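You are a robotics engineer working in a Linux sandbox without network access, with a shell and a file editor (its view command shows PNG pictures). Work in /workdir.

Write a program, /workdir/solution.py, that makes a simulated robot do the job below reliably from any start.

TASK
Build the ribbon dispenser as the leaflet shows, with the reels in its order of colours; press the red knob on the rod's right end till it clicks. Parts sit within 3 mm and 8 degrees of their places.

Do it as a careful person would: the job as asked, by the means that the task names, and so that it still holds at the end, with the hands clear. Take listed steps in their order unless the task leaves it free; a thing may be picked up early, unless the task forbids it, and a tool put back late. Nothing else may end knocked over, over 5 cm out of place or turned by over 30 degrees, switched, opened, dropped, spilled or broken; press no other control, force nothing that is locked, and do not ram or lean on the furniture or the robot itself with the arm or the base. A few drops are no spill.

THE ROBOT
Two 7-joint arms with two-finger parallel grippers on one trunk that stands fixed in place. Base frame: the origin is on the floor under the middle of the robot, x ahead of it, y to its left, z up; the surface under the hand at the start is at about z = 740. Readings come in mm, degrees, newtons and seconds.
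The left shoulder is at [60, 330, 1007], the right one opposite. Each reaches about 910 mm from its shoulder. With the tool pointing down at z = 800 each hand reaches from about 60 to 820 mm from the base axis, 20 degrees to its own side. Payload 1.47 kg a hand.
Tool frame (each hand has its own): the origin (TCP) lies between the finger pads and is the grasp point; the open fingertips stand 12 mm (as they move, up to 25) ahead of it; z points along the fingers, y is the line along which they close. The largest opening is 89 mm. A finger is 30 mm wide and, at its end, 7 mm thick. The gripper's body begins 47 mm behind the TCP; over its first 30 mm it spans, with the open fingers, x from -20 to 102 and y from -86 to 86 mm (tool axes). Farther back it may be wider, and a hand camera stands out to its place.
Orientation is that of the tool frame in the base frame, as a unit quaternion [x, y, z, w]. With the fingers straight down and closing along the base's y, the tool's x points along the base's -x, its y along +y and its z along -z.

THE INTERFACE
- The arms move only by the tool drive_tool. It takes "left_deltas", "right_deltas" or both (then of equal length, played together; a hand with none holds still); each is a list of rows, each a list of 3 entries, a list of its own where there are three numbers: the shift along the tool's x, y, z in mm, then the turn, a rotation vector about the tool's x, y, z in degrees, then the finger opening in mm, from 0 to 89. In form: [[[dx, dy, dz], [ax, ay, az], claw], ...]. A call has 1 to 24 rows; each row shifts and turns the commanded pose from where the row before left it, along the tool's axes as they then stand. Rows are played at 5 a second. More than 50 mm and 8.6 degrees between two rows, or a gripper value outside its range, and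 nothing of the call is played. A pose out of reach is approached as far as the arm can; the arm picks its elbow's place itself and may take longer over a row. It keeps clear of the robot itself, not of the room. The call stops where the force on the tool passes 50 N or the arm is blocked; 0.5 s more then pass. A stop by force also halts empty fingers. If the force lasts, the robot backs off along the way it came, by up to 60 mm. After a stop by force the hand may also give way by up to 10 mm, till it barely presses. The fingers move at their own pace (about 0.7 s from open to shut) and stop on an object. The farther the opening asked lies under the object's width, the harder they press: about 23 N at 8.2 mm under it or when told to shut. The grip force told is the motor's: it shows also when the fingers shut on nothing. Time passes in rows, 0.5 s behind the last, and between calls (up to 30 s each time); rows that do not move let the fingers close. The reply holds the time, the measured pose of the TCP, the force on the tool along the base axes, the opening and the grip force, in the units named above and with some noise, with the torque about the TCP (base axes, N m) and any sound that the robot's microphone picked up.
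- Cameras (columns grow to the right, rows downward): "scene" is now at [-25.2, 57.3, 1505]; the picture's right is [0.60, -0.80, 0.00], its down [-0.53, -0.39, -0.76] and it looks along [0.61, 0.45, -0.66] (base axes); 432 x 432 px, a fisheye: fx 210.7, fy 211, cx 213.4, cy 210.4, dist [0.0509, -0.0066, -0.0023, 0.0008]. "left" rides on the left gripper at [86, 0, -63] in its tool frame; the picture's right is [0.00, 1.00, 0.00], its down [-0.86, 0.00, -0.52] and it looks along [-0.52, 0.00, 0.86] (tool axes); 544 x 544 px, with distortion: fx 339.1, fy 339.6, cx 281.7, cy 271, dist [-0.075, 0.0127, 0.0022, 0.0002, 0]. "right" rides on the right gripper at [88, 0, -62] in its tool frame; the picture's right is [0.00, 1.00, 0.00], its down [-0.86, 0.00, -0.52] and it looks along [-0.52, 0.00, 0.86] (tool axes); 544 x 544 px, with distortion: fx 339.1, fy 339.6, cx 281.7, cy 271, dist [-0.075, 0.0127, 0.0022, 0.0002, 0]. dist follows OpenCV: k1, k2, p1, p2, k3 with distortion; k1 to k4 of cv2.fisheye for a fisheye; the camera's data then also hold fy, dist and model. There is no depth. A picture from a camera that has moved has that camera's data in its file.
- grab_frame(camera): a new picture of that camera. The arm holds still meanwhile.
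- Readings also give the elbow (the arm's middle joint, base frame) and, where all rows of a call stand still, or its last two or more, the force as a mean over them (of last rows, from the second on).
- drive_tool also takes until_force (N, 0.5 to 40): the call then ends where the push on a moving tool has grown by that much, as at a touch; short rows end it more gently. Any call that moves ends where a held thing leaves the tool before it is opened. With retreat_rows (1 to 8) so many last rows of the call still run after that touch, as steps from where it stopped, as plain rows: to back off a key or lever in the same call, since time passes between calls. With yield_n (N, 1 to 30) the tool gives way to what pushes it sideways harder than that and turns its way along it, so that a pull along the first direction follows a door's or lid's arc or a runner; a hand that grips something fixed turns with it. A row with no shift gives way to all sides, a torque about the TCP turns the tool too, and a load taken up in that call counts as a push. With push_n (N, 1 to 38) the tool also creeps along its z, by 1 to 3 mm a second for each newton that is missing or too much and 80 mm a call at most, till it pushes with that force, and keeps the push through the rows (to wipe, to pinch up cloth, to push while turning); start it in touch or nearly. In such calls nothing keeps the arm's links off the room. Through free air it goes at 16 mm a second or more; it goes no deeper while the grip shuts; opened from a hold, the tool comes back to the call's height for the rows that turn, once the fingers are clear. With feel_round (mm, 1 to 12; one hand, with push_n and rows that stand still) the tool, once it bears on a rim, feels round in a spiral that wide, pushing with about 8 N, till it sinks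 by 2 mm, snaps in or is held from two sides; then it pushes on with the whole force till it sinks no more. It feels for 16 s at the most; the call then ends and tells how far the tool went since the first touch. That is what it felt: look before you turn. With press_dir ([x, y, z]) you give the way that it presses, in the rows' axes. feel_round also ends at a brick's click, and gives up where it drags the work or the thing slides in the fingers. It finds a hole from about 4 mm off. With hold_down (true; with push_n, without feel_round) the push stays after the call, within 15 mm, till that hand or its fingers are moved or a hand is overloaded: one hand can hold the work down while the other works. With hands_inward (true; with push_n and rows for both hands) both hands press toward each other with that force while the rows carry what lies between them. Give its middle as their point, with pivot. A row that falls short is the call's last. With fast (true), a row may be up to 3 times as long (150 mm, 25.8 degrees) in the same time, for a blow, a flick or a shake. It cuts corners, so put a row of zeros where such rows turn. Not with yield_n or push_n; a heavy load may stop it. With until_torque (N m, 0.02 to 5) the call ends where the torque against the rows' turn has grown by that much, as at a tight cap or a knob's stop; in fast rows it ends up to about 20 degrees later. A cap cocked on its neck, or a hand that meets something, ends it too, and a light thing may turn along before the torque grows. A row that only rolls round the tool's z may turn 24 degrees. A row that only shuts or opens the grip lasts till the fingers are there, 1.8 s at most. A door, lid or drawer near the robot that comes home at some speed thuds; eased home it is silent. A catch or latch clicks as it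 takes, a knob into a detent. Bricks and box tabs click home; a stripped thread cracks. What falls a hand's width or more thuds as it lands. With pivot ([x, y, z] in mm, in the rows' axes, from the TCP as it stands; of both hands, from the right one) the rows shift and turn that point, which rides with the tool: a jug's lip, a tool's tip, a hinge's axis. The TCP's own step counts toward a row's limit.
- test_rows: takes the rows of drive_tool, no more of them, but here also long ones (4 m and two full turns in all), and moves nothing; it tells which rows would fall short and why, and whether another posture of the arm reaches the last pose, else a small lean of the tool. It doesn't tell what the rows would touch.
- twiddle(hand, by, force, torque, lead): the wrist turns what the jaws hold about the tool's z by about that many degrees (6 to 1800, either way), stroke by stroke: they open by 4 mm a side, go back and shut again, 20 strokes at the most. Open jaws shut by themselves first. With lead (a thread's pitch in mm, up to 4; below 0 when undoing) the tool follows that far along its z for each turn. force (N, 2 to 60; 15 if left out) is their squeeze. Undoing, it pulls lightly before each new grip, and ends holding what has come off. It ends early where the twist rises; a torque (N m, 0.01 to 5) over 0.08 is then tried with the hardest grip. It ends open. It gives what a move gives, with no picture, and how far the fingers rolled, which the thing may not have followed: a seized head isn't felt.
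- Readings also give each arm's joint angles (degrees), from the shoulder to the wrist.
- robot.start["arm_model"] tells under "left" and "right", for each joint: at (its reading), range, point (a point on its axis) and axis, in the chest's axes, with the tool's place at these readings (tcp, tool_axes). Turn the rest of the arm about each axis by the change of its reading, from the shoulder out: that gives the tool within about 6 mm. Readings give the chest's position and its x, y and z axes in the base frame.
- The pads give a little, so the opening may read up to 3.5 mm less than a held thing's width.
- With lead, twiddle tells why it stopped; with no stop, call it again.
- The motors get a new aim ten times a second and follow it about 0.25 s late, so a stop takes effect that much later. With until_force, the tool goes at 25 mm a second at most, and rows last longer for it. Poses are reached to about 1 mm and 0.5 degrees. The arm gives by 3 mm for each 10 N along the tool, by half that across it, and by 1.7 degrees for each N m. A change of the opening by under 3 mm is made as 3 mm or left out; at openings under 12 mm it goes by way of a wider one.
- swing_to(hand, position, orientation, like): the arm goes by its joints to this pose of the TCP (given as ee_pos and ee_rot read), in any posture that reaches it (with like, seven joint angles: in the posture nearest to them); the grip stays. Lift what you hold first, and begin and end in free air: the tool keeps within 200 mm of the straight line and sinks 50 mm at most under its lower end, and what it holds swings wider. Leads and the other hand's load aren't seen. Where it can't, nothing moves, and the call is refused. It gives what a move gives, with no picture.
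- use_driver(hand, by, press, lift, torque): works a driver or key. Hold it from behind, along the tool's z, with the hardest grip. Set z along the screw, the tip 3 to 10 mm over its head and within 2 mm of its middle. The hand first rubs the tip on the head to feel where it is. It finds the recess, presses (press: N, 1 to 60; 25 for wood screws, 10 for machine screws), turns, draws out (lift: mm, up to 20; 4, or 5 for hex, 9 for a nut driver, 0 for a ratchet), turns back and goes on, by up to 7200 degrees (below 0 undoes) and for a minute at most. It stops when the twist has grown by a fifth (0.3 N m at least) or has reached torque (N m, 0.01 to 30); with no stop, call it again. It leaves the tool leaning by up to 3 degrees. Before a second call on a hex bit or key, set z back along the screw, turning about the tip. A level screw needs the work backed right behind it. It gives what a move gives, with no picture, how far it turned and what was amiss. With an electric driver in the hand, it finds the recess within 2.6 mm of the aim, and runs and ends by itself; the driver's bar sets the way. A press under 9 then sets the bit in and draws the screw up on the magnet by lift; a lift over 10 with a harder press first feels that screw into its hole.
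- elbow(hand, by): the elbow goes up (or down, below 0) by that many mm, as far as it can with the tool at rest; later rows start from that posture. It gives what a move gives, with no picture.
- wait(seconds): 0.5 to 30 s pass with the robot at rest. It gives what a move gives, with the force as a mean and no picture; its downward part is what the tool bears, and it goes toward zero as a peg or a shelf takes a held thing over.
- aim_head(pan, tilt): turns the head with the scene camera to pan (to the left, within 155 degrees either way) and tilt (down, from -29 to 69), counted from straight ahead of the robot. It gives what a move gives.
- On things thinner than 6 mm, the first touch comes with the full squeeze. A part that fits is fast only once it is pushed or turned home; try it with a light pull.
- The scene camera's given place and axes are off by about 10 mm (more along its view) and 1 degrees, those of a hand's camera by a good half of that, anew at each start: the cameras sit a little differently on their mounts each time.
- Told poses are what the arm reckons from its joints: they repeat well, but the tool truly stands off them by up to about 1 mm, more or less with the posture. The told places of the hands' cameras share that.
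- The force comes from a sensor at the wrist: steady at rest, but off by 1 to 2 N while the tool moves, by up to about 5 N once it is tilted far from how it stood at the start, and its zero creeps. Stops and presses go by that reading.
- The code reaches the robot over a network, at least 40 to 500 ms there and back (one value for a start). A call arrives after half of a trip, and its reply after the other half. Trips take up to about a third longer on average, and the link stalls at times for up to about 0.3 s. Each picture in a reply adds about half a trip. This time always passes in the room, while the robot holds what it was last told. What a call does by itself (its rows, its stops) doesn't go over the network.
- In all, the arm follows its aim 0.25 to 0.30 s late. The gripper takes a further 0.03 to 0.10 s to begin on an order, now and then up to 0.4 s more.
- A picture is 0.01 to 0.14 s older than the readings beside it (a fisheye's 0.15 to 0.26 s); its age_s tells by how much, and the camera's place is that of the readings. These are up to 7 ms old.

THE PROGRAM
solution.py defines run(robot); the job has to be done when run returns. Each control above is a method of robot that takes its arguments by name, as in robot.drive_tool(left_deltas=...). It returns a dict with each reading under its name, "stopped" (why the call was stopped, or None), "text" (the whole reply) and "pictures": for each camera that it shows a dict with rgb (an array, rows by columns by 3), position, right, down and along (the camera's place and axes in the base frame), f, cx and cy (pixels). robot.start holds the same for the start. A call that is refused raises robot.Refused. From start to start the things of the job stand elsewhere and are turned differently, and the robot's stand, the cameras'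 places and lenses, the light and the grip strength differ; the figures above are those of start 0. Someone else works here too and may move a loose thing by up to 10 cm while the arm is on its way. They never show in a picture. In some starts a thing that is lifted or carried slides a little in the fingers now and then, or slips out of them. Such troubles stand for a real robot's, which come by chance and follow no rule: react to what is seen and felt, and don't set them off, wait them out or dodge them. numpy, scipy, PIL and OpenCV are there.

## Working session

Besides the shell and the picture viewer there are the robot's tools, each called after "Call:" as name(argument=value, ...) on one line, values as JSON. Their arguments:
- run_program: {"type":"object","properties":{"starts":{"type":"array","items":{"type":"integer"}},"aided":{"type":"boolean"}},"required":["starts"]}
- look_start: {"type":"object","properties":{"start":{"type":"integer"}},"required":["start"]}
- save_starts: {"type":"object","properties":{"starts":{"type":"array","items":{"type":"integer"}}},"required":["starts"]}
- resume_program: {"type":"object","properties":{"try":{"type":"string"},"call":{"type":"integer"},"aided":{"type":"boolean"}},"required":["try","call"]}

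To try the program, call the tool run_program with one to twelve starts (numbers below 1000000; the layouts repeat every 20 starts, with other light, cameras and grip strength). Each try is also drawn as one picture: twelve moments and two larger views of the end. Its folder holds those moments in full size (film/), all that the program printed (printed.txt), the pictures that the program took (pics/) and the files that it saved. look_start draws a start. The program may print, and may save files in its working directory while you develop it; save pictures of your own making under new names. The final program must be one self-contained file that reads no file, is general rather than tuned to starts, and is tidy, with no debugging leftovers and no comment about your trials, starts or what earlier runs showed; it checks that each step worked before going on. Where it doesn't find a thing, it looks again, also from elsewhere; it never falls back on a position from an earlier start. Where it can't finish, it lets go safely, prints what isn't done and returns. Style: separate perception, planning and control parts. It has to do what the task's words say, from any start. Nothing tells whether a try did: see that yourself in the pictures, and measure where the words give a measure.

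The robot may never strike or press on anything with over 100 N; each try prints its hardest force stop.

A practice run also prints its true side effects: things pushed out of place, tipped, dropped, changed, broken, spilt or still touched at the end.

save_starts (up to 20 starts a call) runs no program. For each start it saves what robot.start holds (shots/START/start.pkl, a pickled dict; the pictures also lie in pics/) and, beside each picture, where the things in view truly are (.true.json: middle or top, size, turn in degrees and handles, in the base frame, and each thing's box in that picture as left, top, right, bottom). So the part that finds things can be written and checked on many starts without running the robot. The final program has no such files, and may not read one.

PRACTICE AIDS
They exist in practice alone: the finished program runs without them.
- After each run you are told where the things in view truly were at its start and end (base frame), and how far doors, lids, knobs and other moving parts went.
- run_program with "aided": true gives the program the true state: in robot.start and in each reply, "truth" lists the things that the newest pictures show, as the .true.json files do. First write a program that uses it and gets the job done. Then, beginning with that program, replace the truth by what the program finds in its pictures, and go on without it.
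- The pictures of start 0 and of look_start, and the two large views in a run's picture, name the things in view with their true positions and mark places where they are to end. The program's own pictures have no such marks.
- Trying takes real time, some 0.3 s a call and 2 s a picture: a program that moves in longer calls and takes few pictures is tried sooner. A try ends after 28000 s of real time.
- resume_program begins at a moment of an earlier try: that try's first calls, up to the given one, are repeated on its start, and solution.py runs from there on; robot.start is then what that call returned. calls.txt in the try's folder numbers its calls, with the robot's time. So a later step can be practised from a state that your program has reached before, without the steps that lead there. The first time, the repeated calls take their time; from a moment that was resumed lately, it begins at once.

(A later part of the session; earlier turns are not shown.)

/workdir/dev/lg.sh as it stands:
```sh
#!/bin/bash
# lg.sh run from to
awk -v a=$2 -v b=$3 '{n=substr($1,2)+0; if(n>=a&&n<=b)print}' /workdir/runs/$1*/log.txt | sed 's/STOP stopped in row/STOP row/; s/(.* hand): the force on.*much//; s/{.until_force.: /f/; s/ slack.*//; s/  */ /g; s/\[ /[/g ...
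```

View /workdir/start0/pics/000_scene.png

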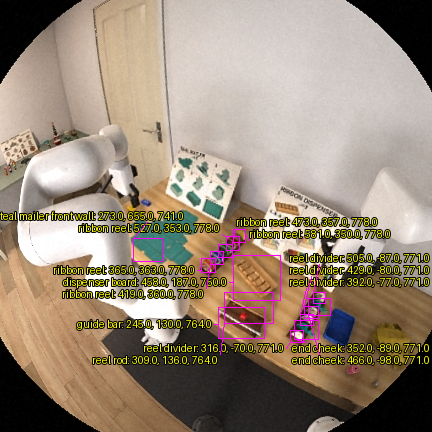

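```bash
cd /workdir; dev/lg.sh 011_start7 20 260; cat dev/lib.py
```

```text
[20 27] find board True [468.1 -10.7 740. ] yaw 59.8
[20 27] find reel holder True [374.6 152.3 740. ] yaw 175.4
[20 27] find plate holder True [377.1 -181.5 740. ] yaw 174.2
[20 27] find rod holder True [297. -5.6 740. ] yaw -88.3
[20 27] == set_board real 56 cpu 17
[20 27] site [469.5 -11.1 739.8] yaw -90.0
[21 48] l 6 p [459.9 -5.1 847.7] e [-0.2 0.4 -0.5 -0.1 -0.1 -0.2] F [0.34 -0.02 -0.38] w 88.7 
[22 48] follow [22] board True [469.5 -10.6 739.8] yaw 59.6 moved [0.32 0.29 -0.04] agree 0.94
[22 48] sees [22] board True [0.32 0.29 -0. 0. -0. -0.04] agree 0.94
[23 51] l 9 p [459.8 -5.1 788.2] e [-0.2 -0. 0.2 -0.1 -0.1 0.3] F [-0.1 0.2 0. ] w 58.0 
[24 51] follow [24] board True [469.3 -10.8 739.8] yaw 59.6 moved [-0.23 0.05 -0.06] agree 0.89
[24 51] sees [24] board True [-0.23 0.05 0. 0. -0. -0.06] agree 0.89
[25 52] l 2 f4.0} p [460. -5.1 781.3] e [0.2 0.1 0.1 -0.1 -0.1 0.2] F [0.1 -0.1 -0.1] w 58.0 
[26 52] follow [26] board True [469.4 -10.8 739.8] yaw 59.6 moved [0.13 -0.1 -0. ] agree 0.88
[26 52] sees [26] board True [0.13 -0.1 -0. 0. -0. -0. ] agree 0.88
[27 54] l 2 f4.0} p [460.5 -5.9 777.8] e [0.5 -0.7 -0.4 0.3 0. -0.2] F [0. 0.1 0. ] w 58.0 
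[28 56] l 3 p [460.4 -5.8 778. ] e [0.1 -0.1 0.1 0.1 0. -0.1] F [-0.05 0.26 0.14] w 44.0 
[29 59] l 10 p [460.4 -6. 785.3] e [0. -0.2 -0.7 -0.1 0. -0. ] F [0.19 0.05 -1.67] w 44.0 
[30 62] l 10 p [460.2 -5.3 799.3] e [-0.2 0.6 -0.2 -0. 0. -0. ] F [-0.02 -0.05 -1.68] w 44.0 
[32 71] l 29 p [480.2 -11. 799.9] e [-0.3 0.1 1.7 0. -0.2 0.2] F [0.02 -0.03 -1.59] w 44.0 
[33 73] l 8 f4} p [480.8 -12. 778.2] e [0.3 -0.9 4. -0. 0. -0.3] F [-0.2 0.2 -1.6] w 44.0 STOP row 8 
[34 75] l 3 p [480.7 -12. 778.2] e [-0. -0.3 0. -0. 0. -0.1] F [0.11 0.06 -0.21] w 58.5 
[35 77] l 6 p [480.5 -12. 827.8] e [-0.2 -0.1 -0.4 0. -0.2 -0. ] F [0.1 0. 0.1] w 58.5 
[36 78] l 4 p [481. -10.6 878.1] e [0.5 0.5 -0.1 0.1 0.2 0.1] F [-0.1 0.42 0.37] w 88.4 
[37 78] follow [37] board True [469.5 -12.3 739.8] yaw -89.7 moved [1.25 -0.1 0.27] agree 0.96
[37 78] == lower_in cheek real 105 cpu 22
[37 78] grasp right cheek cost 0.0 way [0. 0. 0.] hold [0. 0. -90.]
[38 82] r 12 p [320.4 -176.6 868.1] e [-0.1 -0.3 -0.4 -0.2 0. -0.2] F [-0.03 0.29 -0.46] w 88.7 
[39 82] follow [39] plate holder True [378.6 -181.8 739.8] yaw 174.2 moved [-0.49 -0.67 -0.01] agree 0.79
[39 82] sees [39] cheek True [-0.6 0.06 -0. -0.03 -0.24 0.18] agree 0.79
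[40 85] r 6 p [321.2 -175. 828.6] e [-0.3 0.9 -0.1 -0.2 -0. -0. ] F [-0.1 0. -0.1] w 23.6 
[41 85] follow [41] plate holder True [378.7 -181.7 739.8] yaw 174.2 moved [-0.06 -0.15 -0.03] agree 0.76
[41 85] sees [41] cheek True [-0.54 0. 0.04 -0.05 -0.15 0.06] agree 0.70
[42 87] r 4 f4.0} p [322.5 -175.8 801.7] e [0.6 -0. 0.2 0.2 -0. 0.4] F [-0.2 0.2 -0.1] w 23.6 
[43 87] follow [43] plate holder True [378.9 -182. 739.8] yaw 174.1 moved [-0.25 0.36 -0.06] agree 0.74
[43 87] sees [43] cheek True [-0.6 -0.01 0.07 -0.1 0.07 0.14] agree 0.60
[44 89] r 2 f4.0} p [322.2 -176.1 798.7] e [-0. -0. 0.2 0. 0. -0.2] F [0. 0.2 -0.2] w 23.6 
[45 90] r 3 p [322.2 -176.1 798.7] e [-0. -0. 0.1 0.1 0.1 -0. ] F [0.01 0.17 -0.11] w 6.0 
[46 93] r 10 p [322.2 -175.6 806.3] e [-0. 0.5 -0.4 -0.1 -0.1 -0. ] F [0.09 -0.19 -0.49] w 6.0 
[47 96] r 10 p [322.5 -175.6 820. ] e [0.3 0.1 -0.4 -0. -0. -0. ] F [0.03 0.23 -0.38] w 6.0 
[47 96] route right short inf
[48 99] l 13 p [369.6 420.3 979.1] e [-0.4 0.3 -0.7 -0. -0.1 0.1] F [0.2 0. 0. ] w 88.4 
[49 104] r 18 p [480.6 -90.4 844.4] e [-0.2 -0.6 -0. 0.2 0.1 -0.1] F [-0.07 0.25 -0.71] w 6.0 
[50 108] l 13 p [467.2 17.4 925.2] e [0.6 -0.7 0.1 -0. -0.1 0.1] F [0.27 -0.56 -0.46] w 88.4 
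[52 108] follow [51, 52] board True [470.2 -12.7 739.8] yaw -89.8 moved [0.37 0.79 -0.05] agree 0.93
[52 108] gauge [51, 52] cheek True [0. -1.19 0.08 0.27 0.01 -0.02] agree 0.79 0.70
[53 111] r 7 f5} p [482.4 -90.1 818. ] e [-0.3 0.2 -0.1 0.1 -0.2 -0. ] F [-0.4 0.2 -0.8] w 6.0 
[54 112] r 3 f5} p [482.4 -90.4 810.2] e [-0.3 -0.1 -0.4 0. 0.2 -0.1] F [-0.2 0.2 -0.7] w 6.0 
[55 115] r 7 f4.0} p [482.3 -90.4 798.6] e [-0.2 -0. 3.8 0. 0.1 -0. ] F [-0.3 0.2 0.2] w 6.0 STOP row 7 (right hand): the force on the tool changed by as muc
[56 116] r 3 p [482.3 -90.3 798.6] e [-0.1 0.1 0. 0. 0. -0. ] F [-0.35 0.15 -0.23] w 18.0 
[57 118] r 6 p [482.1 -90.4 848.6] e [-0.2 0. 0. 0. 0. -0. ] F [-0.2 0.2 -0.6] w 18.0 
[58 118] follow [58] board True [469.2 -12.5 739.8] yaw -89.9 moved [-0.2 -1.03 -0.1 ] agree 0.88
[58 118] sees [58] cheek True [-0.01 0.22 0.02 -0.27 0.32 -0.14] agree 0.71
[58 118] == lower_in cheek real 161 cpu 24
[58 118] grasp right cheek cost 0.0 way [0. 0. 0.] hold [0. 0. -90.]
[59 123] r 13 p [435.1 -187.9 867.9] e [0.1 -0.1 -0.5 -0.2 0.1 0.3] F [-0.17 0.1 -0.57] w 88.7 
[60 123] follow [60] plate holder True [379. -182.2 739.8] yaw 174.5 moved [-0.13 0.14 0.38] agree 0.81
[60 123] sees [60] cheek True [0.35 -0. 0.03 -0.03 0.18 0.26] agree 0.85
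[61 125] r 6 p [435.9 -188.2 829. ] e [0.2 -0.6 0.3 0.1 0.2 0.2] F [-0.3 0.3 -0.4] w 24.5 
[62 125] follow [62] plate holder True [378.9 -182.2 739.8] yaw 174.4 moved [0.1 -0.02 -0.13] agree 0.77
[62 125] sees [62] cheek True [0.28 0. 0.02 -0.07 0.24 0.26] agree 0.84
[63 128] r 4 f4.0} p [435.1 -187.6 801.5] e [-0.4 0.1 0. 0.1 -0.4 0. ] F [-0.2 0.3 -0.3] w 24.5 
[64 128] follow [64] plate holder True [378.8 -182.3 739.8] yaw 174.4 moved [0.09 0.17 0.04] agree 0.64
[64 128] sees [64] cheek True [0.36 0. -0.03 0.08 0.32 0.22] agree 0.60
[65 129] r 2 p [435.3 -187.7 798.4] e [-0.3 0.3 -0. 0. 0.1 -0.4] F [-0.2 0.1 -0.2] w 24.5 
[66 130] r 2 f4.0} p [435.2 -187.8 798.3] e [-0.4 0.2 -0.1 0. 0.1 -0. ] F [-0.1 0. -0.3] w 24.5 
[67 132] r 3 p [436.2 -187.9 798.2] e [0.9 -0.1 -0.1 0. 0. -0. ] F [-0.43 0.22 -0.2 ] w 6.0 
[68 135] r 10 p [436.2 -187.8 805.9] e [0.3 0.1 -0.3 0. 0. -0. ] F [-0.23 0.41 -0.7 ] w 6.0 
[69 138] r 10 p [436.1 -187.6 819.8] e [-0. 0.2 -0.2 0. 0. -0. ] F [-0.15 0.22 -0.62] w 6.0 
[69 138] route right short inf
[70 141] l 12 p [370.5 420.7 979.7] e [0.5 0.7 -0.1 0.1 -0.3 -0. ] F [0.1 0.3 0.2] w 88.4 
[71 146] r 18 p [479.9 65. 843.6] e [-0.1 -0. -0.8 -0.1 -0. 0.1] F [-0.06 0.23 -0.63] w 6.0 
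[72 149] l 10 p [432.8 181.9 907.9] e [0. -0.4 -0.9 -0.1 0.5 0.1] F [0.93 -0.38 -0.74] w 88.4 
[74 149] follow [73, 74] board True [470.6 -12.9 739.8] yaw -89.8 moved [0.45 1.43 0.06] agree 0.76
[74 149] gauge [73, 74] cheek True [-0. -1.11 0.2 -0.03 -0.03 -0.02] agree 0.74 0.71
[75 152] r 7 f5} p [482.3 64.3 818. ] e [-0.3 -0.2 0.2 -0.2 -0. -0.2] F [-0.2 0.3 -0.4] w 6.0 
[76 154] r 3 f5} p [482.2 64.3 810.5] e [-0.4 -0.2 0.2 0.2 0.1 -0.2] F [-0.4 0.1 -0.3] w 6.0 
[77 155] r 2 p [483. 64.5 810.6] e [0.4 0. 0.3 -0.1 -0. 0.4] F [-0.2 0.2 -0.6] w 6.0 
[78 156] r 2 p [483.1 64.4 810. ] e [0.5 -0.1 -0.3 0.3 0.1 -0.1] F [-0.2 0.2 -0.8] w 6.0 
[79 157] r 2 p [482.8 64.9 810.4] e [0.2 0.4 0.1 -0.2 -0. -0.2] F [-0.3 0.2 -0.4] w 6.0 
[80 159] r 2 p [482.7 65.1 810.6] e [0.1 0.6 0.3 -0.2 -0. -0.2] F [-0.3 0. -0.5] w 6.0 
[81 160] r 7 f4.0} p [482.3 65. 807. ] e [-0.4 0.1 12. -0.1 -0.1 -0.1] F [-0.8 0.3 -0.2] w 6.0 STOP row 4 (right hand): the force on the tool changed by as muc
[82 161] r 3 p [482.2 64.4 827.2] e [-0.2 -0.6 0.2 -0. 0.1 -0. ] F [-0.4 0.1 -0.7] w 6.0 
[83 163] r 3 p [482.5 64.3 843.7] e [-0.1 -0.2 -0. 0.2 0.2 0.3] F [-0.35 0.02 -0.53] w 6.0 
[84 165] l 3 p [433.9 182. 908.6] e [-0. 0.2 -0.2 0.1 -0. 0. ] F [0.49 -0.15 -0.64] w 88.4 
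[86 165] follow [85, 86] board True [470.4 -12.9 739.8] yaw -89.6 moved [-0.05 -0.24 0.16] agree 0.83
[86 165] gauge [85, 86] cheek True [-0.01 -1.01 0.31 0.03 -0.15 -0.05] agree 0.76 0.69
[87 168] r 7 f5} p [481.8 64.7 818. ] e [0.5 0.2 0.2 0.3 -0.2 0.1] F [-0.2 0.2 -0.4] w 6.0 
[88 169] r 3 f5} p [481.1 64.1 810.5] e [-0.2 -0.4 0.2 -0. -0.3 -0. ] F [-0.4 0.2 -0.5] w 6.0 
[89 170] r 2 p [481.5 64.4 810.8] e [0.2 -0.1 0.5 -0.2 0.2 0.1] F [-0.5 0.3 -0.8] w 6.0 
[90 173] r 7 f4.0} p [481.9 64.7 797.9] e [0.5 0.3 2.8 0. 0.2 0. ] F [-0.3 0. -0.1] w 6.0 STOP row 7 (right hand): the force on the tool changed by as muc
[91 174] r 3 p [481.9 64.7 797.9] e [0.1 0.1 0. 0. -0.1 0. ] F [-0.31 -0.1 -0.38] w 18.0 
[92 176] r 6 p [481.7 64.5 848.1] e [-0.1 -0.2 0.2 0. 0.1 0. ] F [-0.2 0. -0.7] w 18.0 
[93 176] follow [93] board True [468.9 -11.7 739.8] yaw -89.6 moved [-1.13 -1.35 -0.01] agree 0.66
[93 176] sees [93] cheek True [-0.05 0.52 0.14 -0.54 -0. -0.46] agree 0.68
[93 176] == lower_in divider real 251 cpu 28
[93 176] grasp right divider cost 0.3 way [0. 0. 0.] hold [0. 0. -90.]
[94 181] r 15 p [285.6 -173.1 869.2] e [0.4 0. 0.8 0.2 -0.1 0.1] F [-0.53 -0.08 -0.51] w 88.7 
[95 181] follow [95] plate holder True [379.1 -182.2 739.8] yaw 174.6 moved [-0.31 -0.1 0.17] agree 0.71
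[95 181] sees [95] divider False [0.37 0.02 -0.01 -0.01 0.35 0.23] agree 0.22
[96 182] r 2 p [284.8 -173. 869. ] e [-0.4 0.1 0.6 -0.2 -0.1 0.1] F [-0.2 0.3 -0.5] w 88.7 
[96 182] == search plate holder real 256 cpu 28
[97 185] l 9 p [370. 420.1 979.8] e [0. 0.1 0. 0.1 0.1 -0.1] F [0.2 -0.2 -0.1] w 88.4 
[99 194] r 39 p [332.9 -181.6 1020.3] e [1.2 0.5 -0.1 -0.2 0.2 -0.3] F [-0.69 0.26 -0.57] w 88.7 
[100 194] find plate holder True [377.8 -181.7 739.8] yaw 174.6
[100 194] follow [100] plate holder True [378. -181.8 739.8] yaw 174.6 moved [-0.15 0.04 0.01] agree 0.76
[100 194] grasp right divider cost 0.3 way [0. 0. 0.] hold [0. 0. -90.]
[102 206] r 39 p [282.6 -173.9 868.1] e [0.6 -1.1 -0.3 0.4 0.5 -0. ] F [-0.19 0.31 -0.41] w 88.7 
[103 206] follow [103] plate holder True [379.4 -182.8 739.8] yaw 174.5 moved [-1.48 0.87 -0.12] agree 0.80
[103 206] sees [103] divider True [0.78 0.1 -0.02 -0.07 0.87 -0.26] agree 0.81
[104 208] r 6 p [283.4 -174.1 828.9] e [-0.3 -0.3 0.3 -0.1 -0. -0.2] F [-0.2 0.1 -0.4] w 24.5 
[105 208] follow [105] plate holder True [378.7 -182.5 739.8] yaw 174.5 moved [0.64 -0.2 0.01] agree 0.84
[105 208] sees [105] divider True [0.61 0.07 0.01 -0.03 0.56 -0.88] agree 0.72
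[106 211] r 4 f4.0} p [283.6 -173.7 801.4] e [-0.4 -0.2 -0. 0.3 0.2 0.1] F [-0.1 0.2 -0.2] w 24.5 
[107 211] follow [107] plate holder True [378.8 -182.2 739.8] yaw 174.7 moved [-0.05 -0.3 0.19] agree 0.82
[107 211] sees [107] divider True [0.63 0.07 0.02 -0.03 0.72 -0.79] agree 0.70
[108 212] r 2 f4.0} p [284.1 -173.3 798.1] e [0.2 0.2 -0.4 -0.4 0. 0.1] F [-0.4 0.2 -0.2] w 24.5 
[109 214] r 3 p [284. -173.3 798.1] e [-0. 0.1 -0.1 -0.1 0. -0.1] F [-0.3 0.26 -0.27] w 6.0 
[110 217] r 10 p [283.9 -173.8 805.8] e [-0.1 -0.5 -0.3 -0. 0. -0. ] F [-0.16 0.36 -0.54] w 6.0 
[111 220] r 10 p [283.7 -173.3 819.9] e [-0.2 0.4 0. -0. 0. -0. ] F [-0.14 0.31 -0.56] w 6.0 
[112 224] r 19 p [479.6 34.6 845.4] e [0. -0.3 1. 0.2 0.2 0.5] F [-0.13 0.51 -0.51] w 6.0 
[113 228] l 9 p [430.3 159.8 942.4] e [-0.9 -0. -0.4 -0.1 -0. 0.3] F [0.86 -0.57 -0.47] w 88.4 
[115 228] follow [114, 115] board True [470.2 -12.4 739.8] yaw -89.7 moved [0.79 1.26 -0.08] agree 0.79
[115 228] gauge [114, 115] divider True [0.02 -1.1 0.72 -0.83 0.14 -0.11] agree 0.81 0.64
[116 231] r 7 f5} p [481. 33.9 817.4] e [0.4 -0.1 -0.1 -0.1 0. 0.1] F [0. 0.3 -0.4] w 6.0 
[117 232] r 3 f5} p [481.4 33.8 810.5] e [0.8 -0.2 0.5 -0.1 0. -0. ] F [-0.1 0.3 -0.3] w 6.0 
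[118 233] r 2 p [479.8 33.2 810. ] e [-0.8 -0.8 -0. -0. 0. -0. ] F [-0.2 0.3 -0.5] w 6.0 
[119 234] r 2 p [480.6 34.6 809.9] e [0. 0.6 -0.1 -0. 0. -0. ] F [-0.3 0.4 -0.6] w 6.0 
[120 236] r 2 p [480.2 33.5 810.2] e [-0.4 -0.5 0.2 -0.1 0. -0. ] F [-0.1 0.4 -0.6] w 6.0 
[121 237] r 2 p [480.5 33.9 810.2] e [-0.1 -0.1 0.2 0.4 -0.1 0.1] F [-0.2 0.3 -0.4] w 6.0 
[122 239] r 7 f4.0} p [481. 34.4 798.5] e [0.5 0.5 3.8 0.1 -0. 0. ] F [-0.5 0.2 0.3] w 6.0 STOP row 7 (right hand): the force on the tool changed by as muc
[123 241] r 3 p [481.1 34.4 798.5] e [0.2 0.1 -0. 0. -0. 0. ] F [-0.24 0.32 -0.29] w 18.0 
[124 243] r 6 p [480. 34.2 848.6] e [-0.1 0.2 0.1 0. -0. 0. ] F [0. 0.3 -0.4] w 18.0 
[125 243] follow [125] board True [469. -11.5 739.8] yaw -89.6 moved [-0.96 -1.17 0.05] agree 0.75
[125 243] sees [125] divider True [-0.07 0.46 0.09 -0.51 -0.21 -0.34] agree 0.79
[125 243] == lower_in divider real 352 cpu 32
[125 243] grasp right divider cost 0.2 way [0. 0. 0.] hold [0. 0. -90.]
[126 248] r 15 p [361.2 -180.8 868.9] e [0.7 -0.4 0.4 0.1 0.1 0. ] F [-0.51 0.13 -0.47] w 88.7 
[127 248] follow [127] plate holder True [379.3 -182.8 739.8] yaw 174.3 moved [-0.52 0.53 -0.38] agree 0.76
[127 248] sees [127] divider False [-0.04 0. -0. -0. -0.14 0.11] agree 0.19
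[128 249] r 2 p [360.5 -180.4 867.9] e [0. 0. -0.6 -0.1 0.1 0. ] F [-0.3 0.6 -0.4] w 88.7 
[128 249] == search plate holder real 358 cpu 33
[129 252] l 8 p [369.6 420.8 980. ] e [-0.4 0.8 0.2 -0.1 0. -0. ] F [0.1 -0.1 -0.2] w 88.4 
[131 261] r 38 p [332.2 -182.9 1021.1] e [0.3 -0.3 0.7 -0.1 -0. -0.1] F [-0.43 0.22 -0.44] w 88.7 
[132 261] find plate holder True [378.1 -182.5 739.8] yaw 174.3
[132 261] follow [132] plate holder True [378.3 -182.6 739.8] yaw 174.3 moved [-0.12 0.04 -0.01] agree 0.84
[132 261] grasp right divider cost 0.2 way [0. 0. 0.] hold [0. 0. -90.]
[134 272] r 39 p [359. -181.5 868.3] e [0.1 -0.6 -0.1 0.1 0.1 -0.1] F [-0.08 0.42 -0.48] w 88.7 
[135 272] follow [135] plate holder True [379. -182.9 739.8] yaw 174.3 moved [-0.78 0.26 -0.03] agree 0.87
[135 272] sees [135] divider True [0.47 0.16 -0.03 -0.11 0.2 0.03] agree 0.87
[136 275] r 6 p [359.7 -181.6 828.5] e [0.2 -0.3 -0.1 -0. -0.1 -0.2] F [0. 0.5 -0.2] w 23.6 
[137 275] follow [137] plate holder True [378.7 -182.7 739.8] yaw 174.3 moved [0.27 -0.19 -0.01] agree 0.89
[137 275] sees [137] divider True [0.14 0.1 0. -0.05 -0. -0.53] agree 0.72
[138 277] r 4 f4.0} p [359.8 -180.9 801.3] e [-0.1 0.1 -0.1 0.1 -0. 0.1] F [-0.1 0.5 -0.3] w 23.6 
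[139 277] follow [139] plate holder True [378.7 -182.8 739.8] yaw 174.5 moved [0.02 0.1 0.19] agree 0.88
[139 277] sees [139] divider True [0.2 0.09 0.02 -0.06 -0.08 -0.43] agree 0.68
[140 279] r 2 f4.0} p [360.1 -180.8 799. ] e [0.2 0.3 0.5 0.2 -0. -0. ] F [-0.3 0.5 -0.3] w 23.6 
[141 281] r 3 p [360. -180.7 799. ] e [-0. 0.2 0.2 0.1 -0.1 -0. ] F [-0.18 0.44 -0.37] w 6.0 
[142 283] r 10 p [359.6 -181.1 806.7] e [-0.4 -0.3 -0.3 -0. 0.1 -0. ] F [-0.23 0.3 -0.63] w 6.0 
[143 286] r 10 p [359.8 -181.3 819.8] e [0.1 -0.3 -1. -0. 0. -0. ] F [-0.14 0.41 -0.66] w 6.0 
[144 292] r 20 p [479.9 4.5 844.7] e [0. 0.4 0.3 -0.1 -0.3 0.4] F [-0.02 0.62 -0.64] w 6.0 
[145 295] l 10 p [431.3 128.6 942.6] e [-0.3 -0.4 -0.2 0.2 -0. -0. ] F [0.79 -0.73 -0.7 ] w 88.4 
[147 295] follow [146, 147] board True [470.1 -11.9 739.8] yaw -89.5 moved [0.43 1.12 0.14] agree 0.78
[147 295] gauge [146, 147] divider True [-0.01 -0.73 -0.22 -0.85 0.06 -0. ] agree 0.82 0.76
[148 298] r 7 f5} p [480.8 3.3 818. ] e [0.6 -0.1 -0.4 0.3 0.1 -0.3] F [-0.3 0.6 -0.4] w 6.0 
[149 300] r 3 f5} p [480.5 3.8 810.8] e [0.3 0.4 -0.1 -0.2 0.1 -0.3] F [-0.1 0.5 -0.4] w 6.0 
[150 301] r 2 p [479.7 3.3 810.8] e [-0.5 -0.1 -0.1 -0.2 -0. 0.2] F [0. 0.6 -0.5] w 6.0 
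[151 302] r 2 p [479.8 2.6 810.6] e [-0.4 -0.8 -0.3 -0.1 -0. 0.2] F [0. 0.4 -0.4] w 6.0 
[152 303] r 2 p [480.1 3.9 811.5] e [-0.1 0.5 0.6 0.3 0.1 -0.3] F [-0.3 0.6 -0.5] w 6.0 
[153 304] r 2 p [480.5 3.2 810.9] e [0.3 -0.2 -0. -0.1 -0. 0.1] F [0.1 0.6 -0.5] w 6.0 
[154 306] r 7 f4.0} p [480.3 3.8 799.5] e [-0.1 0.5 4.1 -0. -0. 0. ] F [-0.2 0.6 0.3] w 6.0 STOP row 7 (right hand): the force on the tool changed by as muc
[155 308] r 3 p [480.3 3.8 799.5] e [-0. 0.2 -0. -0. -0. 0. ] F [-0.06 0.61 -0.3 ] w 18.0 
[156 310] r 6 p [479.5 3.4 849.4] e [0.2 -0.3 -0.1 -0. -0. 0.1] F [-0.3 0.5 -0.7] w 18.0 
[157 310] follow [157] board True [469.2 -11.3 739.8] yaw -89.6 moved [-0.6 -0.92 -0.08] agree 0.74
[157 310] sees [157] divider True [-0.02 0.19 0.02 -0.21 -0.16 -0.16] agree 0.74
[157 310] == lower_in divider real 445 cpu 37
[157 310] grasp right divider cost 0.2 way [0. 0. 0.] hold [0. 0. -90.]
[158 314] r 15 p [398.1 -183.8 869. ] e [-0.7 0.5 0.4 0.4 0. -0.2] F [-0.16 0.36 -0.5 ] w 88.7 
[159 314] follow [159] plate holder True [378.9 -183.3 739.8] yaw 174.3 moved [-0.25 0.44 -0.17] agree 0.86
[159 314] sees [159] divider True [0.23 0.14 -0.03 -0.09 0.28 0.26] agree 0.86
[160 317] r 7 p [396.7 -185.3 828.5] e [-0.3 0. -0.1 -0.3 -0.1 0.1] F [-0.1 0.6 -0.6] w 23.6 
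[161 317] follow [161] plate holder True [378.7 -183.3 739.8] yaw 174.2 moved [0.2 0.1 -0.11] agree 0.86
[161 317] sees [161] divider True [0.25 -0.01 0.01 -0. -0.1 0.34] agree 0.68
[162 320] r 4 f4.0} p [397.5 -184.9 801.4] e [0.2 0.3 -0.1 -0.1 0.2 0. ] F [-0.1 0.4 -0.6] w 23.6 
[163 320] follow [163] plate holder True [378.8 -183.2 739.8] yaw 174.2 moved [-0.05 -0.17 -0.01] agree 0.84
[163 320] sees [163] divider True [0.06 0.13 -0.04 -0.09 -0.1 -0.62] agree 0.65
[164 321] r 2 p [397.4 -185.8 798.5] e [-0.1 -0.5 0.1 0. -0.1 0. ] F [0. 0.4 -0.5] w 23.6 
[165 322] r 2 p [397.5 -185.5 798. ] e [-0. -0.2 -0.4 0. -0.1 0.2] F [-0.2 0.4 -0.5] w 23.6 
[166 323] r 2 f4.0} p [397.5 -185.2 797.9] e [-0. 0.1 -0.5 -0. 0.3 0. ] F [-0.2 0.5 -0.5] w 23.6 
[167 325] r 3 p [397.4 -185.1 797.9] e [-0.1 0.1 -0.1 -0. 0.1 0. ] F [-0.27 0.45 -0.48] w 6.0 
[168 328] r 10 p [397.7 -185.4 806.6] e [0.3 -0.3 0.7 -0. 0. 0. ] F [-0.25 0.65 -0.68] w 6.0 
[169 331] r 10 p [397.9 -185.4 819.8] e [0.3 -0.1 -0.6 -0. 0. 0. ] F [-0.16 0.56 -0.74] w 6.0 
[170 336] r 20 p [479.6 -26.3 844.6] e [-0.7 0.5 0.2 0.1 -0.1 -0.1] F [0. 0.6 -0.77] w 6.0 
[171 338] l 4 p [468. 81.9 925.3] e [-0.1 0.5 -0.3 0.2 -0. 0.1] F [0.57 -0.55 -0.55] w 88.4 
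[173 338] follow [172, 173] board True [470.2 -11.8 739.8] yaw -89.6 moved [0.43 1.02 -0.02] agree 0.80
[173 338] gauge [172, 173] divider True [0.01 -1.88 0.02 -0.78 0.11 -0.03] agree 0.80 0.60
[174 342] r 7 f5} p [481.8 -27.3 817.2] e [-0.1 0.1 -0.4 -0.2 0. -0.1] F [-0.1 0.4 -0.7] w 6.0 
[175 343] r 3 f5} p [482. -27.6 810.1] e [0.1 -0.2 0. -0.2 0. -0.1] F [-0.2 0.6 -0.5] w 6.0 
[176 345] r 7 f4.0} p [482. -27.3 798. ] e [0. 0.2 3.4 -0.2 0. -0. ] F [-0.2 0.2 0. ] w 6.0 STOP row 7 (right hand): the force on the tool changed by as muc
[177 346] r 3 p [482. -27.3 798. ] e [0. 0.1 0. -0. 0. -0. ] F [-0.12 0.3 -0.39] w 18.0 
[178 348] r 6 p [480.6 -26.8 848.2] e [-0.7 0.3 0.2 0.1 0. -0. ] F [0. 0.6 -0.7] w 18.0 
[179 348] follow [179] board True [468.9 -11.6 739.8] yaw -89.8 moved [-0.19 -1.37 -0.16] agree 0.80
[179 348] sees [179] divider True [0.01 0.17 0.04 -0.3 -0.02 -0.03] agree 0.46
[179 348] == lower_in divider real 494 cpu 40
[179 348] grasp right divider cost 0.3 way [0. 0. 0.] hold [0. 0. -90.]
[180 353] r 15 p [474.1 -193.2 867.9] e [-0.2 -0.3 -0.6 0.1 -0.2 0.1] F [-0.28 0.68 -0.66] w 88.7 
[181 353] follow [181] plate holder True [378.4 -183.1 739.8] yaw 174.0 moved [0.43 -0.03 -0.14] agree 0.93
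[181 353] sees [181] divider True [-0.46 0.16 -0.04 -0.1 -0.37 0.74] agree 0.87
[182 356] r 6 p [473.1 -192.9 828.8] e [0.3 0.4 0.2 -0.3 0.1 -0.2] F [-0.3 0.6 -0.6] w 23.6 
[183 356] follow [183] plate holder True [378.5 -183. 739.8] yaw 174.2 moved [-0.17 -0.12 0.15] agree 0.84
[183 356] sees [183] divider True [-0.43 0.03 0.01 -0.01 -0.24 0.83] agree 0.63
[184 358] r 4 f4.0} p [472.8 -193.3 801.5] e [0.1 -0.7 0.1 0. 0.3 0. ] F [-0.2 0.7 -0.6] w 23.6 
[185 358] follow [185] plate holder True [378.3 -183.1 739.8] yaw 174.1 moved [0.25 0.16 -0.06] agree 0.85
[185 358] sees [185] divider True [-0.54 0.06 0.01 -0.03 -0.39 0.84] agree 0.68
[186 360] r 2 f4.0} p [473. -193. 798.5] e [0.3 -0.1 0. 0.3 -0.2 -0.1] F [-0.2 0.4 -0.6] w 23.6 
[187 361] r 3 p [473.1 -193. 798.6] e [0.2 -0. 0.1 0.1 -0.1 0.1] F [-0.2 0.49 -0.45] w 6.0 
[188 364] r 10 p [472.6 -193. 806.9] e [-0.4 -0. 0.3 0. -0. -0.1] F [-0.15 0.59 -0.91] w 6.0 
[189 367] r 10 p [473.1 -193.3 820.1] e [0.4 -0.3 -0.7 0. -0. -0. ] F [-0.28 0.44 -0.85] w 6.0 
[190 372] r 19 p [480.1 -57.8 844.2] e [0.1 0.2 -0.2 -0.1 -0.3 0.2] F [-0.05 0.66 -1.03] w 6.0 
[191 374] l 3 p [467.8 50.5 925.7] e [-0.4 0.3 0.1 0.2 -0. -0.1] F [0.55 -0.94 -0.79] w 88.4 
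[193 374] follow [192, 193] board True [470.3 -11.9 739.8] yaw -89.7 moved [0.33 1.42 0.1 ] agree 0.78
[193 374] gauge [192, 193] divider True [-0.01 -1.09 0.68 -0.36 0.01 -0. ] agree 0.75 0.60
[194 377] r 7 f5} p [482.6 -58.6 818. ] e [0.2 -0.1 0.3 0.1 -0. -0.1] F [-0.2 0.3 -1. ] w 6.0 
[195 379] r 3 f5} p [482.8 -58.8 809.6] e [0.4 -0.3 -0.6 0.1 -0.1 -0.1] F [-0.3 0.6 -0.5] w 6.0 
[196 380] r 2 p [482.6 -58.3 811.3] e [0.2 0.2 1.1 0.1 -0.1 0.3] F [-0.3 0.4 -0.9] w 6.0 
[197 381] r 7 f4.0} p [482.9 -58.6 806.8] e [0.4 -0.2 11.3 0. -0. 0.1] F [-0.5 0.6 -0.9] w 6.0 STOP row 4 (right hand): the force on the tool changed by as muc
[198 383] r 3 p [482.6 -58. 826.9] e [-0.2 0.5 0.1 0. -0. 0. ] F [-0.2 0.5 -0.7] w 6.0 
[199 384] r 3 p [481.2 -58.3 843.6] e [-0.5 0.2 -0. 0. 0.4 -0.2] F [-0.41 0.35 -0.68] w 6.0 
[200 386] l 3 p [469.2 50.3 925.6] e [-0.3 0.4 -0. 0.1 -0. 0. ] F [0.25 -0.5 -0.81] w 88.4 
[202 386] follow [201, 202] board True [470.5 -11.7 739.8] yaw -89.7 moved [-0.18 0.22 -0.04] agree 0.78
[202 386] gauge [201, 202] divider True [-0.03 -0.95 0.55 0.12 -0.17 0.07] agree 0.67 0.59
[203 389] r 7 f5} p [483.6 -58. 817.9] e [0.6 0.3 0. 0. 0.1 -0.3] F [-0.4 0.3 -0.7] w 6.0 
[204 391] r 3 f5} p [482.6 -58.5 810.4] e [-0.4 -0.2 0. 0.1 -0.2 0.3] F [-0.2 0.2 -0.8] w 6.0 
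[205 392] r 2 p [482.8 -58.5 810.5] e [-0.2 -0.2 0.1 -0.1 0.1 0.3] F [-0.2 0.3 -0.9] w 6.0 
[206 393] r 7 f4.0} p [482.8 -58.4 806.8] e [-0.1 0. 11.8 0.1 0. 0.1] F [-0.5 0.4 -0.5] w 6.0 STOP row 3 (right hand): the force on the tool changed by as muc
[207 395] r 3 p [482.5 -58.4 826.6] e [-0.3 0. -0.2 0. 0. 0. ] F [-0.2 0.5 -0.8] w 6.0 
[208 396] r 3 p [482.4 -58. 843.3] e [-0.1 0.4 -0.4 -0.3 -0.1 -0.2] F [-0.52 0.3 -0.74] w 6.0 
[209 398] l 3 p [469.1 50.3 925.5] e [-0.7 0.2 -0.1 0. -0. -0. ] F [0.1 -0.47 -0.85] w 88.4 
[211 398] follow [210, 211] board True [470.6 -11.8 739.8] yaw -89.7 moved [0.08 0.06 0.03] agree 0.78
[211 398] gauge [210, 211] divider True [-0.03 -1.02 0.56 0.07 -0.24 0.08] agree 0.78 0.57
[212 401] r 7 f5} p [483.6 -60.3 818. ] e [0.4 -0.6 0.6 0. -0.1 -0.2] F [-0.2 0.3 -1. ] w 6.0 
[213 403] r 3 f5} p [483.7 -60. 810.1] e [0.5 -0.3 0.2 0. -0.1 -0.2] F [0. 0.3 -0.6] w 6.0 
[214 404] r 2 p [483.2 -59.9 810.3] e [-0. -0.2 0.4 0. 0.4 0.3] F [-0.1 0.4 -0.9] w 6.0 
[215 405] r 7 f4.0} p [483.2 -59.5 807.4] e [-0. 0.3 12.7 0.1 0. 0.1] F [-0.3 0.8 -0.4] w 6.0 STOP row 3 (right hand): the force on the tool changed by as muc
[216 407] r 3 p [483.3 -59.5 827.1] e [0.1 0.1 -0.3 -0.1 0.1 0. ] F [-0.1 0.3 -1. ] w 6.0 
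[217 408] r 3 p [482.8 -58.2 843.5] e [0.1 0.3 -0.1 0. -0.1 -0. ] F [-0.39 0.29 -0.61] w 6.0 
[218 410] l 3 p [469.1 50.3 925.5] e [-0.7 0.3 -0.1 0. -0. -0. ] F [0.19 -0.49 -0.82] w 88.4 
[220 410] follow [219, 220] board True [470.5 -11.8 739.8] yaw -89.7 moved [0.02 -0.1 0.01] agree 0.77
[220 410] gauge [219, 220] divider True [-0.04 -0.93 0.54 0.34 -0.28 0.09] agree 0.79 0.52
[221 413] r 7 f5} p [482.9 -57.9 817.6] e [-0.2 -0.5 -0.1 -0.1 -0.1 0. ] F [-0.1 0.4 -0.7] w 6.0 
[222 415] r 3 f5} p [483.2 -57.7 810.4] e [0.1 -0.3 0.2 -0.1 0. 0. ] F [-0.1 0.3 -0.7] w 6.0 
[223 416] r 7 f4.0} p [483.5 -58. 807.2] e [0.3 -0.4 12.4 -0. 0. 0. ] F [-0.2 -0.2 -0.1] w 6.0 STOP row 4 (right hand): the force on the tool changed by as muc
[224 418] r 3 p [482.9 -57.7 827.2] e [-0.5 0.2 -0. -0. 0. 0. ] F [0. 0.4 -1. ] w 6.0 
[225 419] r 3 p [482.8 -58.2 843.8] e [0.1 0.4 0.1 -0. 0.1 -0. ] F [-0.25 0.48 -0.6 ] w 6.0 
[226 421] l 3 p [470.2 50.3 925.4] e [0.5 0.3 -0.2 0. -0. -0. ] F [0.21 -0.33 -0.76] w 88.4 
[228 421] follow [227, 228] board True [470.7 -11.7 739.8] yaw -89.7 moved [-0.13 0.18 -0.02] agree 0.79
[228 421] gauge [227, 228] divider True [-0.04 -1.01 0.53 0. -0.29 0.05] agree 0.69 0.50
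[229 424] r 7 f5} p [484.8 -58.5 817.4] e [0.6 0.1 -0. 0.2 0.1 -0.1] F [0.2 0.5 -0.6] w 6.0 
[230 426] r 3 f5} p [483.8 -58.7 809.6] e [-0.4 -0.1 -0.3 0.2 0.1 0.1] F [-0.1 0.4 -0.6] w 6.0 
[231 427] r 2 p [484.4 -58.9 810.1] e [0.2 -0.3 0.2 -0.1 -0.4 0.1] F [-0.1 0.4 -0.6] w 6.0 
[232 428] r 2 p [484.1 -58.9 809.7] e [-0.1 -0.3 -0.2 -0.2 0. -0.1] F [0. 0.3 -0.6] w 6.0 
[233 429] r 2 p [484.2 -57.8 810.4] e [-0. 0.8 0.5 -0.2 0. -0.1] F [0. 0.2 -0.7] w 6.0 
[234 430] r 2 p [484.4 -58.2 809.9] e [0.2 0.4 -0. 0.2 0.1 -0.1] F [0. 0.3 -0.7] w 6.0 
[235 431] r 7 f4.0} p [484.2 -58.5 808.3] e [-0.2 -0.2 13.9 0.1 0. -0. ] F [0.1 0.1 -0.5] w 6.0 STOP row 3 (right hand): the force on the tool changed by as muc
[236 433] r 3 p [484.2 -58.6 828.4] e [-0. -0.2 0.1 0. 0. 0.1] F [0. 0.3 -0.8] w 6.0 
[237 434] r 3 p [482.9 -58.6 843.3] e [0.3 -0.1 -0.2 -0.2 -0. 0. ] F [-0.15 0.18 -0.57] w 6.0 
[238 436] l 3 p [470.2 50.3 925.4] e [0.3 0.2 -0.2 0. -0. -0. ] F [0.17 -0.27 -0.77] w 88.4 
[240 436] follow [239, 240] board True [470.6 -11.7 739.8] yaw -89.7 moved [0.02 -0.03 -0.01] agree 0.78
[240 436] gauge [239, 240] divider True [-0.03 -1.16 0.21 0.08 -0.34 0.03] agree 0.78 0.54
[241 439] r 7 f5} p [482. -58.3 818. ] e [0.1 0.3 0.3 0.1 0.1 -0.1] F [0.1 0.2 -0.5] w 6.0 
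[242 441] r 3 f5} p [481.6 -59.1 809.7] e [-0.3 -0.5 -0.5 0.1 0. -0.1] F [0. 0.2 -0.5] w 6.0 
[243 442] r 2 p [481.9 -58.1 810.3] e [0. 0.5 0.1 0.1 0. -0.1] F [0.1 0.2 -0.7] w 6.0 
[244 443] r 2 p [482.9 -58.8 810.5] e [1. -0.2 0.3 0.1 0.1 -0.1] F [0.2 0.3 -0.5] w 6.0 
[245 444] r 2 p [481.4 -59. 809.9] e [-0.5 -0.4 -0.3 -0.4 -0.1 -0.1] F [0.2 0.2 -0.7] w 6.0 
[246 445] r 2 p [481.9 -58.1 810.6] e [0. 0.5 0.4 0.1 0. -0.1] F [0.1 0. -0.7] w 6.0 
[247 448] r 7 f4.0} p [482. -58.6 798.2] e [0.1 -0.3 3.2 0. 0. -0. ] F [0.4 -0.2 0. ] w 6.0 STOP row 7 (right hand): the force on the tool changed by as muc
[248 449] r 3 p [482.1 -58.6 798.2] e [0.1 -0.1 -0. 0. 0. -0. ] F [0.13 0.08 -0.49] w 18.0 
[249 451] r 6 p [482.2 -58.8 848. ] e [-0.1 0.2 -0.2 0. 0.1 -0. ] F [0. 0.2 -0.5] w 18.0 
[250 451] follow [250] board True [469.7 -11.4 739.8] yaw -89.8 moved [-0.3 -0.97 -0.12] agree 0.82
[250 451] sees [250] divider True [0.05 -0.17 0.04 0.11 0.06 0.01] agree 0.59
[250 451] == lower_in reel real 655 cpu 48
[250 451] grasp left reel cost 0.6 way [0. 0. 0.] hold [0. 0. 0.]
[251 457] l 18 p [429.6 148.9 861.9] e [-0.7 -0.1 -0.4 -0.2 -0.2 0. ] F [0.28 0.02 -0.3 ] w 88.4 
[252 457] follow [252] reel holder True [376.5 153.2 739.8] yaw 175.4 moved [0.23 -0.13 -0.18] agree 0.81
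[252 457] sees [252] reel True [-0.03 -0.03 0. -0. -0.34 -0.02] agree 0.85
[253 459] l 5 p [430.8 149.3 830.3] e [0.1 0.4 0.1 0.2 -0. -0. ] F [0.7 0.2 -0.5] w 70.4 
[254 459] follow [254] reel holder True [376.4 153.7 739.8] yaw 175.5 moved [0.1 -0.45 0.08] agree 0.87
[254 459] sees [254] reel True [-0.12 0.04 0.03 -0. -0.3 -0. ] agree 0.89
[255 462] l 5 f4.0} p [430.7 148.7 795.5] e [0.2 -0.7 0.1 0.1 -0.1 -0. ] F [0.3 0. -0.4] w 70.4 
[256 462] follow [256] reel holder True [376.8 153.1 739.8] yaw 175.5 moved [-0.4 0.5 0.03] agree 0.86
[256 462] sees [256] reel True [-0.12 -0.07 0.03 0. -0.25 0.04] agree 0.78
[257 464] l 2 f4.0} p [430.5 148.4 793.3] e [-0.3 -0.6 0.9 0.1 -0.1 0.2] F [0.5 0.2 -0.1] w 70.4 
[258 465] l 3 p [430.5 148.6 792.4] e [-0.1 0. -0.6 0. -0.1 0. ] F [0.14 0.12 -0.14] w 55.9 
[259 468] l 10 p [430.5 148.8 800.5] e [-0. 0.2 -0.1 0. -0. 0. ] F [0.37 0. -0.44] w 55.9 
[260 471] l 10 p [430.4 148.8 813.8] e [-0.1 0.1 -0.7 0. -0. 0. ] F [0.18 0.05 -0.48] w 55.9 
[260 471] route left short inf
import sys,pickle,glob,time,os
for _f in sorted(glob.glob('/workdir/src/[a-y]_*.py')): exec(compile(open(_f).read(),_f,'exec'))
from PIL import Image
np.set_printoptions(precision=2,suppress=True,linewidth=200)
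def toolpose(r,h):
    T=shift(*r[h+'_ee_pos']); T[:3,:3]=Rotation.from_quat(r[h+'_ee_rot']).as_matrix(); return T
def draw(v,traces,sc=2,rot=True):
    im=cv2.resize(v.rgb,None,fx=sc,fy=sc,interpolation=cv2.INTER_CUBIC)
    for t in traces:
        if t.view is v and len(t.points)>2:
            off,w=t.measure(2.5); _,uv,_=t.project()
            for p,o,c in zip(uv,off,w):
                cv2.circle(im,tuple(np.round((p+.5)*sc-.5).astype(int).tolist()),1 if sc>1.5 else 0,(0,255,0) if abs(o)<.8 and c>.3 else (255,0,255) if c>.3 else (0,160,255),-1)
    return np.ascontiguousarray(im[::-1,::-1]) if rot else im
def tile(ims,cols,out='/workdir/pics/a.png'):
    h=max(i.shape[0] for i in ims); w=max(i.shape[1] for i in ims); W=np.zeros((h*((len(ims)+cols-1)//cols),w*cols,3),np.uint8)
    for k,i in enumerate(ims): W[k//cols*h:k//cols*h+i.shape[0],k%cols*w:k%cols*w+i.shape[1]]=i
    Image.fromarray(W).save(out)
def truth_of(s):
    T={}
    for f in sorted(glob.glob(f'/workdir/data/s{s}/[lr]?.pkl')):
        for t in pickle.load(open(f,'rb'))['truth']: T[(t['name'],round(t['centre'][0]),round(t['centre'][1]))]=t
    return list(T.values())
```

```bash
cd /workdir; cat > solution.py <<'EOF'
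import numpy as np
from scipy.spatial.transform import Rotation as R
KNOWN=('t:','left','right','chest','head pan')
def pr(n,r):
    print(n,'t',r['t'],'R',r['right_ee_pos'],r['right_force'],r['right_gripper_width'],(r['stopped'] or '')[:200],[l for l in r['text'].split('\n') if not l.startswith(KNOWN) and not l.startswith('stopped')])
def tr(robot,c='left'):
    r=robot.grab_frame(camera=c); print('   ',[(t['name'][-5:],t['centre'],t.get('yaw')) for t in r['truth'] if t['name'] in('dispenser board',) or t['name']=='reel divider' and abs(t['centre'][1]+58)<9])
def run(robot):
    Z=[[0,0,0],[0,0,0],0]; N=[0,0,0]
    r=robot.start
    def go(r,p):
        d=R.from_quat(r['right_ee_rot']).inv().apply(np.array(p)-r['right_ee_pos'])
        return robot.drive_tool(right_deltas=[[(d/4).tolist(),N,0]]*4+[Z])
    tr(robot)
    for dx,dy in ((1,0),(1.5,1),(-1.5,-1.2),(0,1.6),(2.5,0),(0,0)):
        r=go(r,[482+dx,-58.6+dy,811]); pr('gate %s %s'%(dx,dy),r)
        r=robot.drive_tool(right_deltas=[[[0,0,3],N,0]]*5,until_force=4); pr('touch',r)
        r=robot.drive_tool(right_deltas=[Z]*2,push_n=6,feel_round=3); pr('round',r); tr(robot)
        p=r['right_ee_pos']; r=go(r,[p[0],p[1],812])
EOF
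cat runs/011_start7/calls.txt | sed -n 194,199p | cut -c1-200
```

```text
194 377.3 s drive_tool
195 378.6 s drive_tool
196 379.8 s drive_tool
197 381.2 s drive_tool
198 382.6 s drive_tool
199 384.1 s drive_tool
```

Call:
resume_program(try="011_start7", call=196, aided=true)

```text
start 7: the program ran to its end; ended at 467 s after 31 calls; force stops 0; side effects: ribbon upright is still touched; picture: runs/014_start7/film.png
truly, at the start (base frame, mm): dispenser board middle [470.0, -11.0, 750.0], turned 60.0 degrees; end cheek middle [320.0, -192.0, 771.0], turned -6.0 degrees; reel divider middle [284.0, -173.0, 771.0], turned -6.0 degrees; reel divider middle [360.0, -180.0, 771.0], turned -6.0 degrees; reel divider middle [398.0, -184.0, 771.0], turned -6.0 degrees; reel divider middle [473.0, -192.0, 771.0], turned -6.0 degrees; end cheek middle [434.0, -203.0, 771.0], turned -6.0 degrees; ribbon reel middle [431.0, 149.0, 778.0], turned -4.0 degrees; ribbon reel middle [269.0, 161.0, 778.0], turned 176.0 degrees; ribbon reel middle [485.0, 145.0, 778.0], turned 176.0 degrees; ribbon reel middle [377.0, 153.0, 778.0], turned 176.0 degrees; ribbon reel middle [323.0, 157.0, 778.0], turned 176.0 degrees; reel rod middle [332.0, 0.0, 764.0], turned -178.0 degrees; guide bar middle [268.0, -5.0, 764.0], turned -178.0 degrees; rod knob middle [300.0, -4.0, 759.0], turned -178.0 degrees; reel holder middle [377.0, 153.0, 747.0], turned -4.0 degrees
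truly, at the end (base frame, mm): dispenser board middle [467.0, -14.0, 750.0], turned -91.0 degrees; end cheek middle [462.0, -91.0, 771.0], turned -91.0 degrees; reel divider middle [479.0, 33.0, 771.0], turned 89.0 degrees; reel divider middle [479.0, 2.0, 771.0], turned 89.0 degrees; reel divider middle [478.0, -29.0, 771.0], turned 89.0 degrees; reel divider middle [478.0, -61.0, 785.0], turned 89.0 degrees; end cheek middle [465.0, 64.0, 771.0], turned -91.0 degrees; ribbon reel middle [431.0, 149.0, 778.0], turned -4.0 degrees; ribbon reel middle [269.0, 161.0, 778.0], turned 176.0 degrees; ribbon reel middle [485.0, 145.0, 778.0], turned 176.0 degrees; ribbon reel middle [377.0, 153.0, 778.0], turned 176.0 degrees; ribbon reel middle [323.0, 157.0, 778.0], turned 176.0 degrees; reel rod middle [332.0, 0.0, 764.0], turned -178.0 degrees; guide bar middle [268.0, -5.0, 764.0], turned -178.0 degrees; rod knob middle [300.0, -4.0, 759.0], turned -178.0 degrees; upright holder middle [378.0, -183.0, 747.0], turned -6.0 degrees
truly, parts that move: teal mailer right inner wall turns from 90 (shut) to 0 (open) degrees: -0 at the start, -0 to -0 on the way, -0 at the end; teal mailer right outer wall turns from 90 (shut) to 0 (open) degrees: -0 at the start, -0 to -0 on the way, -0 at the end
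 again, or is held from two sides; the commanded pose is now the measured one ['the right tool went since the first touch: [-1.0, -1.1, -9.7]']
    [('board', [471.0, -12.0, 750.0], -90.0), ('vider', [482.0, -58.0, 771.0], 90.0)]
gate -1.5 -1.2 t 398.9 R [480.0, -59.8, 811.2] [-0.2, 0.5, -1.0] 6.0  []
touch t 400.2 R [480.3, -59.7, 808.4] [-0.1, 0.3, -0.7] 6.0 stopped in row 3 (right hand): the force on the tool changed by as much as was asked; the commanded pose now lies on the row's line, as far along as the tool got []
round t 406.4 R [482.8, -59.9, 798.5] [-0.1, 0.1, -0.2] 6.0 stopped in row 2 (right hand): it sank and bears again, or is held from two sides; the commanded pose is now the measured one ['the right tool went since the first touch: [2.6, -0.3, -9.9]']
    [('board', [471.0, -14.0, 750.0], -90.0), ('vider', [482.0, -60.0, 771.0], 90.0)]
gate 0 1.6 t 410.2 R [481.9, -56.8, 811.3] [-0.2, 0.3, -1.0] 6.0  []
touch t 411.7 R [482.5, -57.1, 806.9] [-0.2, 0.3, -1.0] 6.0 stopped in row 4 (right hand): the force on the tool changed by as much as was asked; the commanded pose now lies on the row's line, as far along as the tool got []
round t 429.6 R [479.8, -53.7, 797.8] [-2.7, -3.0, 5.4] 6.0  ['the right tool went since the first touch: [-2.5, 3.0, -0.4]']
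    [('board', [468.0, -8.0, 750.0], -90.0), ('vider', [479.0, -54.0, 771.0], 90.0)]
gate 2.5 0 t 433.5 R [483.8, -57.6, 810.0] [-0.1, 1.3, -0.6] 6.0  []
touch t 434.9 R [485.0, -58.1, 808.1] [-0.1, 0.9, 0.1] 6.0 stopped in row 3 (right hand): the force on the tool changed by as much as was asked; the commanded pose now lies on the row's line, as far along as the tool got []
round t 452.2 R [487.9, -55.5, 807.4] [-2.5, -1.0, 5.6] 6.0  ['the right tool went since the first touch: [2.9, 2.5, -0.4]']
    [('board', [469.0, -11.0, 750.0], -91.0), ('vider', [487.0, -56.0, 781.0], 90.0)]
gate 0 0 t 456.1 R [482.9, -58.0, 810.7] [0.0, 0.0, -0.9] 6.0  []
touch t 457.4 R [482.8, -57.7, 807.5] [-0.2, 0.1, 0.2] 6.0 stopped in row 3 (right hand): the force on the tool changed by as much as was asked; the commanded pose now lies on the row's line, as far along as the tool got []
round t 465.1 R [478.4, -60.7, 797.5] [0.1, 0.5, 0.1] 6.0 stopped in row 2 (right hand): it sank and bears again, or is held from two sides; the commanded pose is now the measured one ['the right tool went since the first touch: [-4.3, -3.4, -9.8]']
    [('board', [467.0, -14.0, 750.0], -91.0), ('vider', [478.0, -61.0, 771.0], 89.0)]
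```

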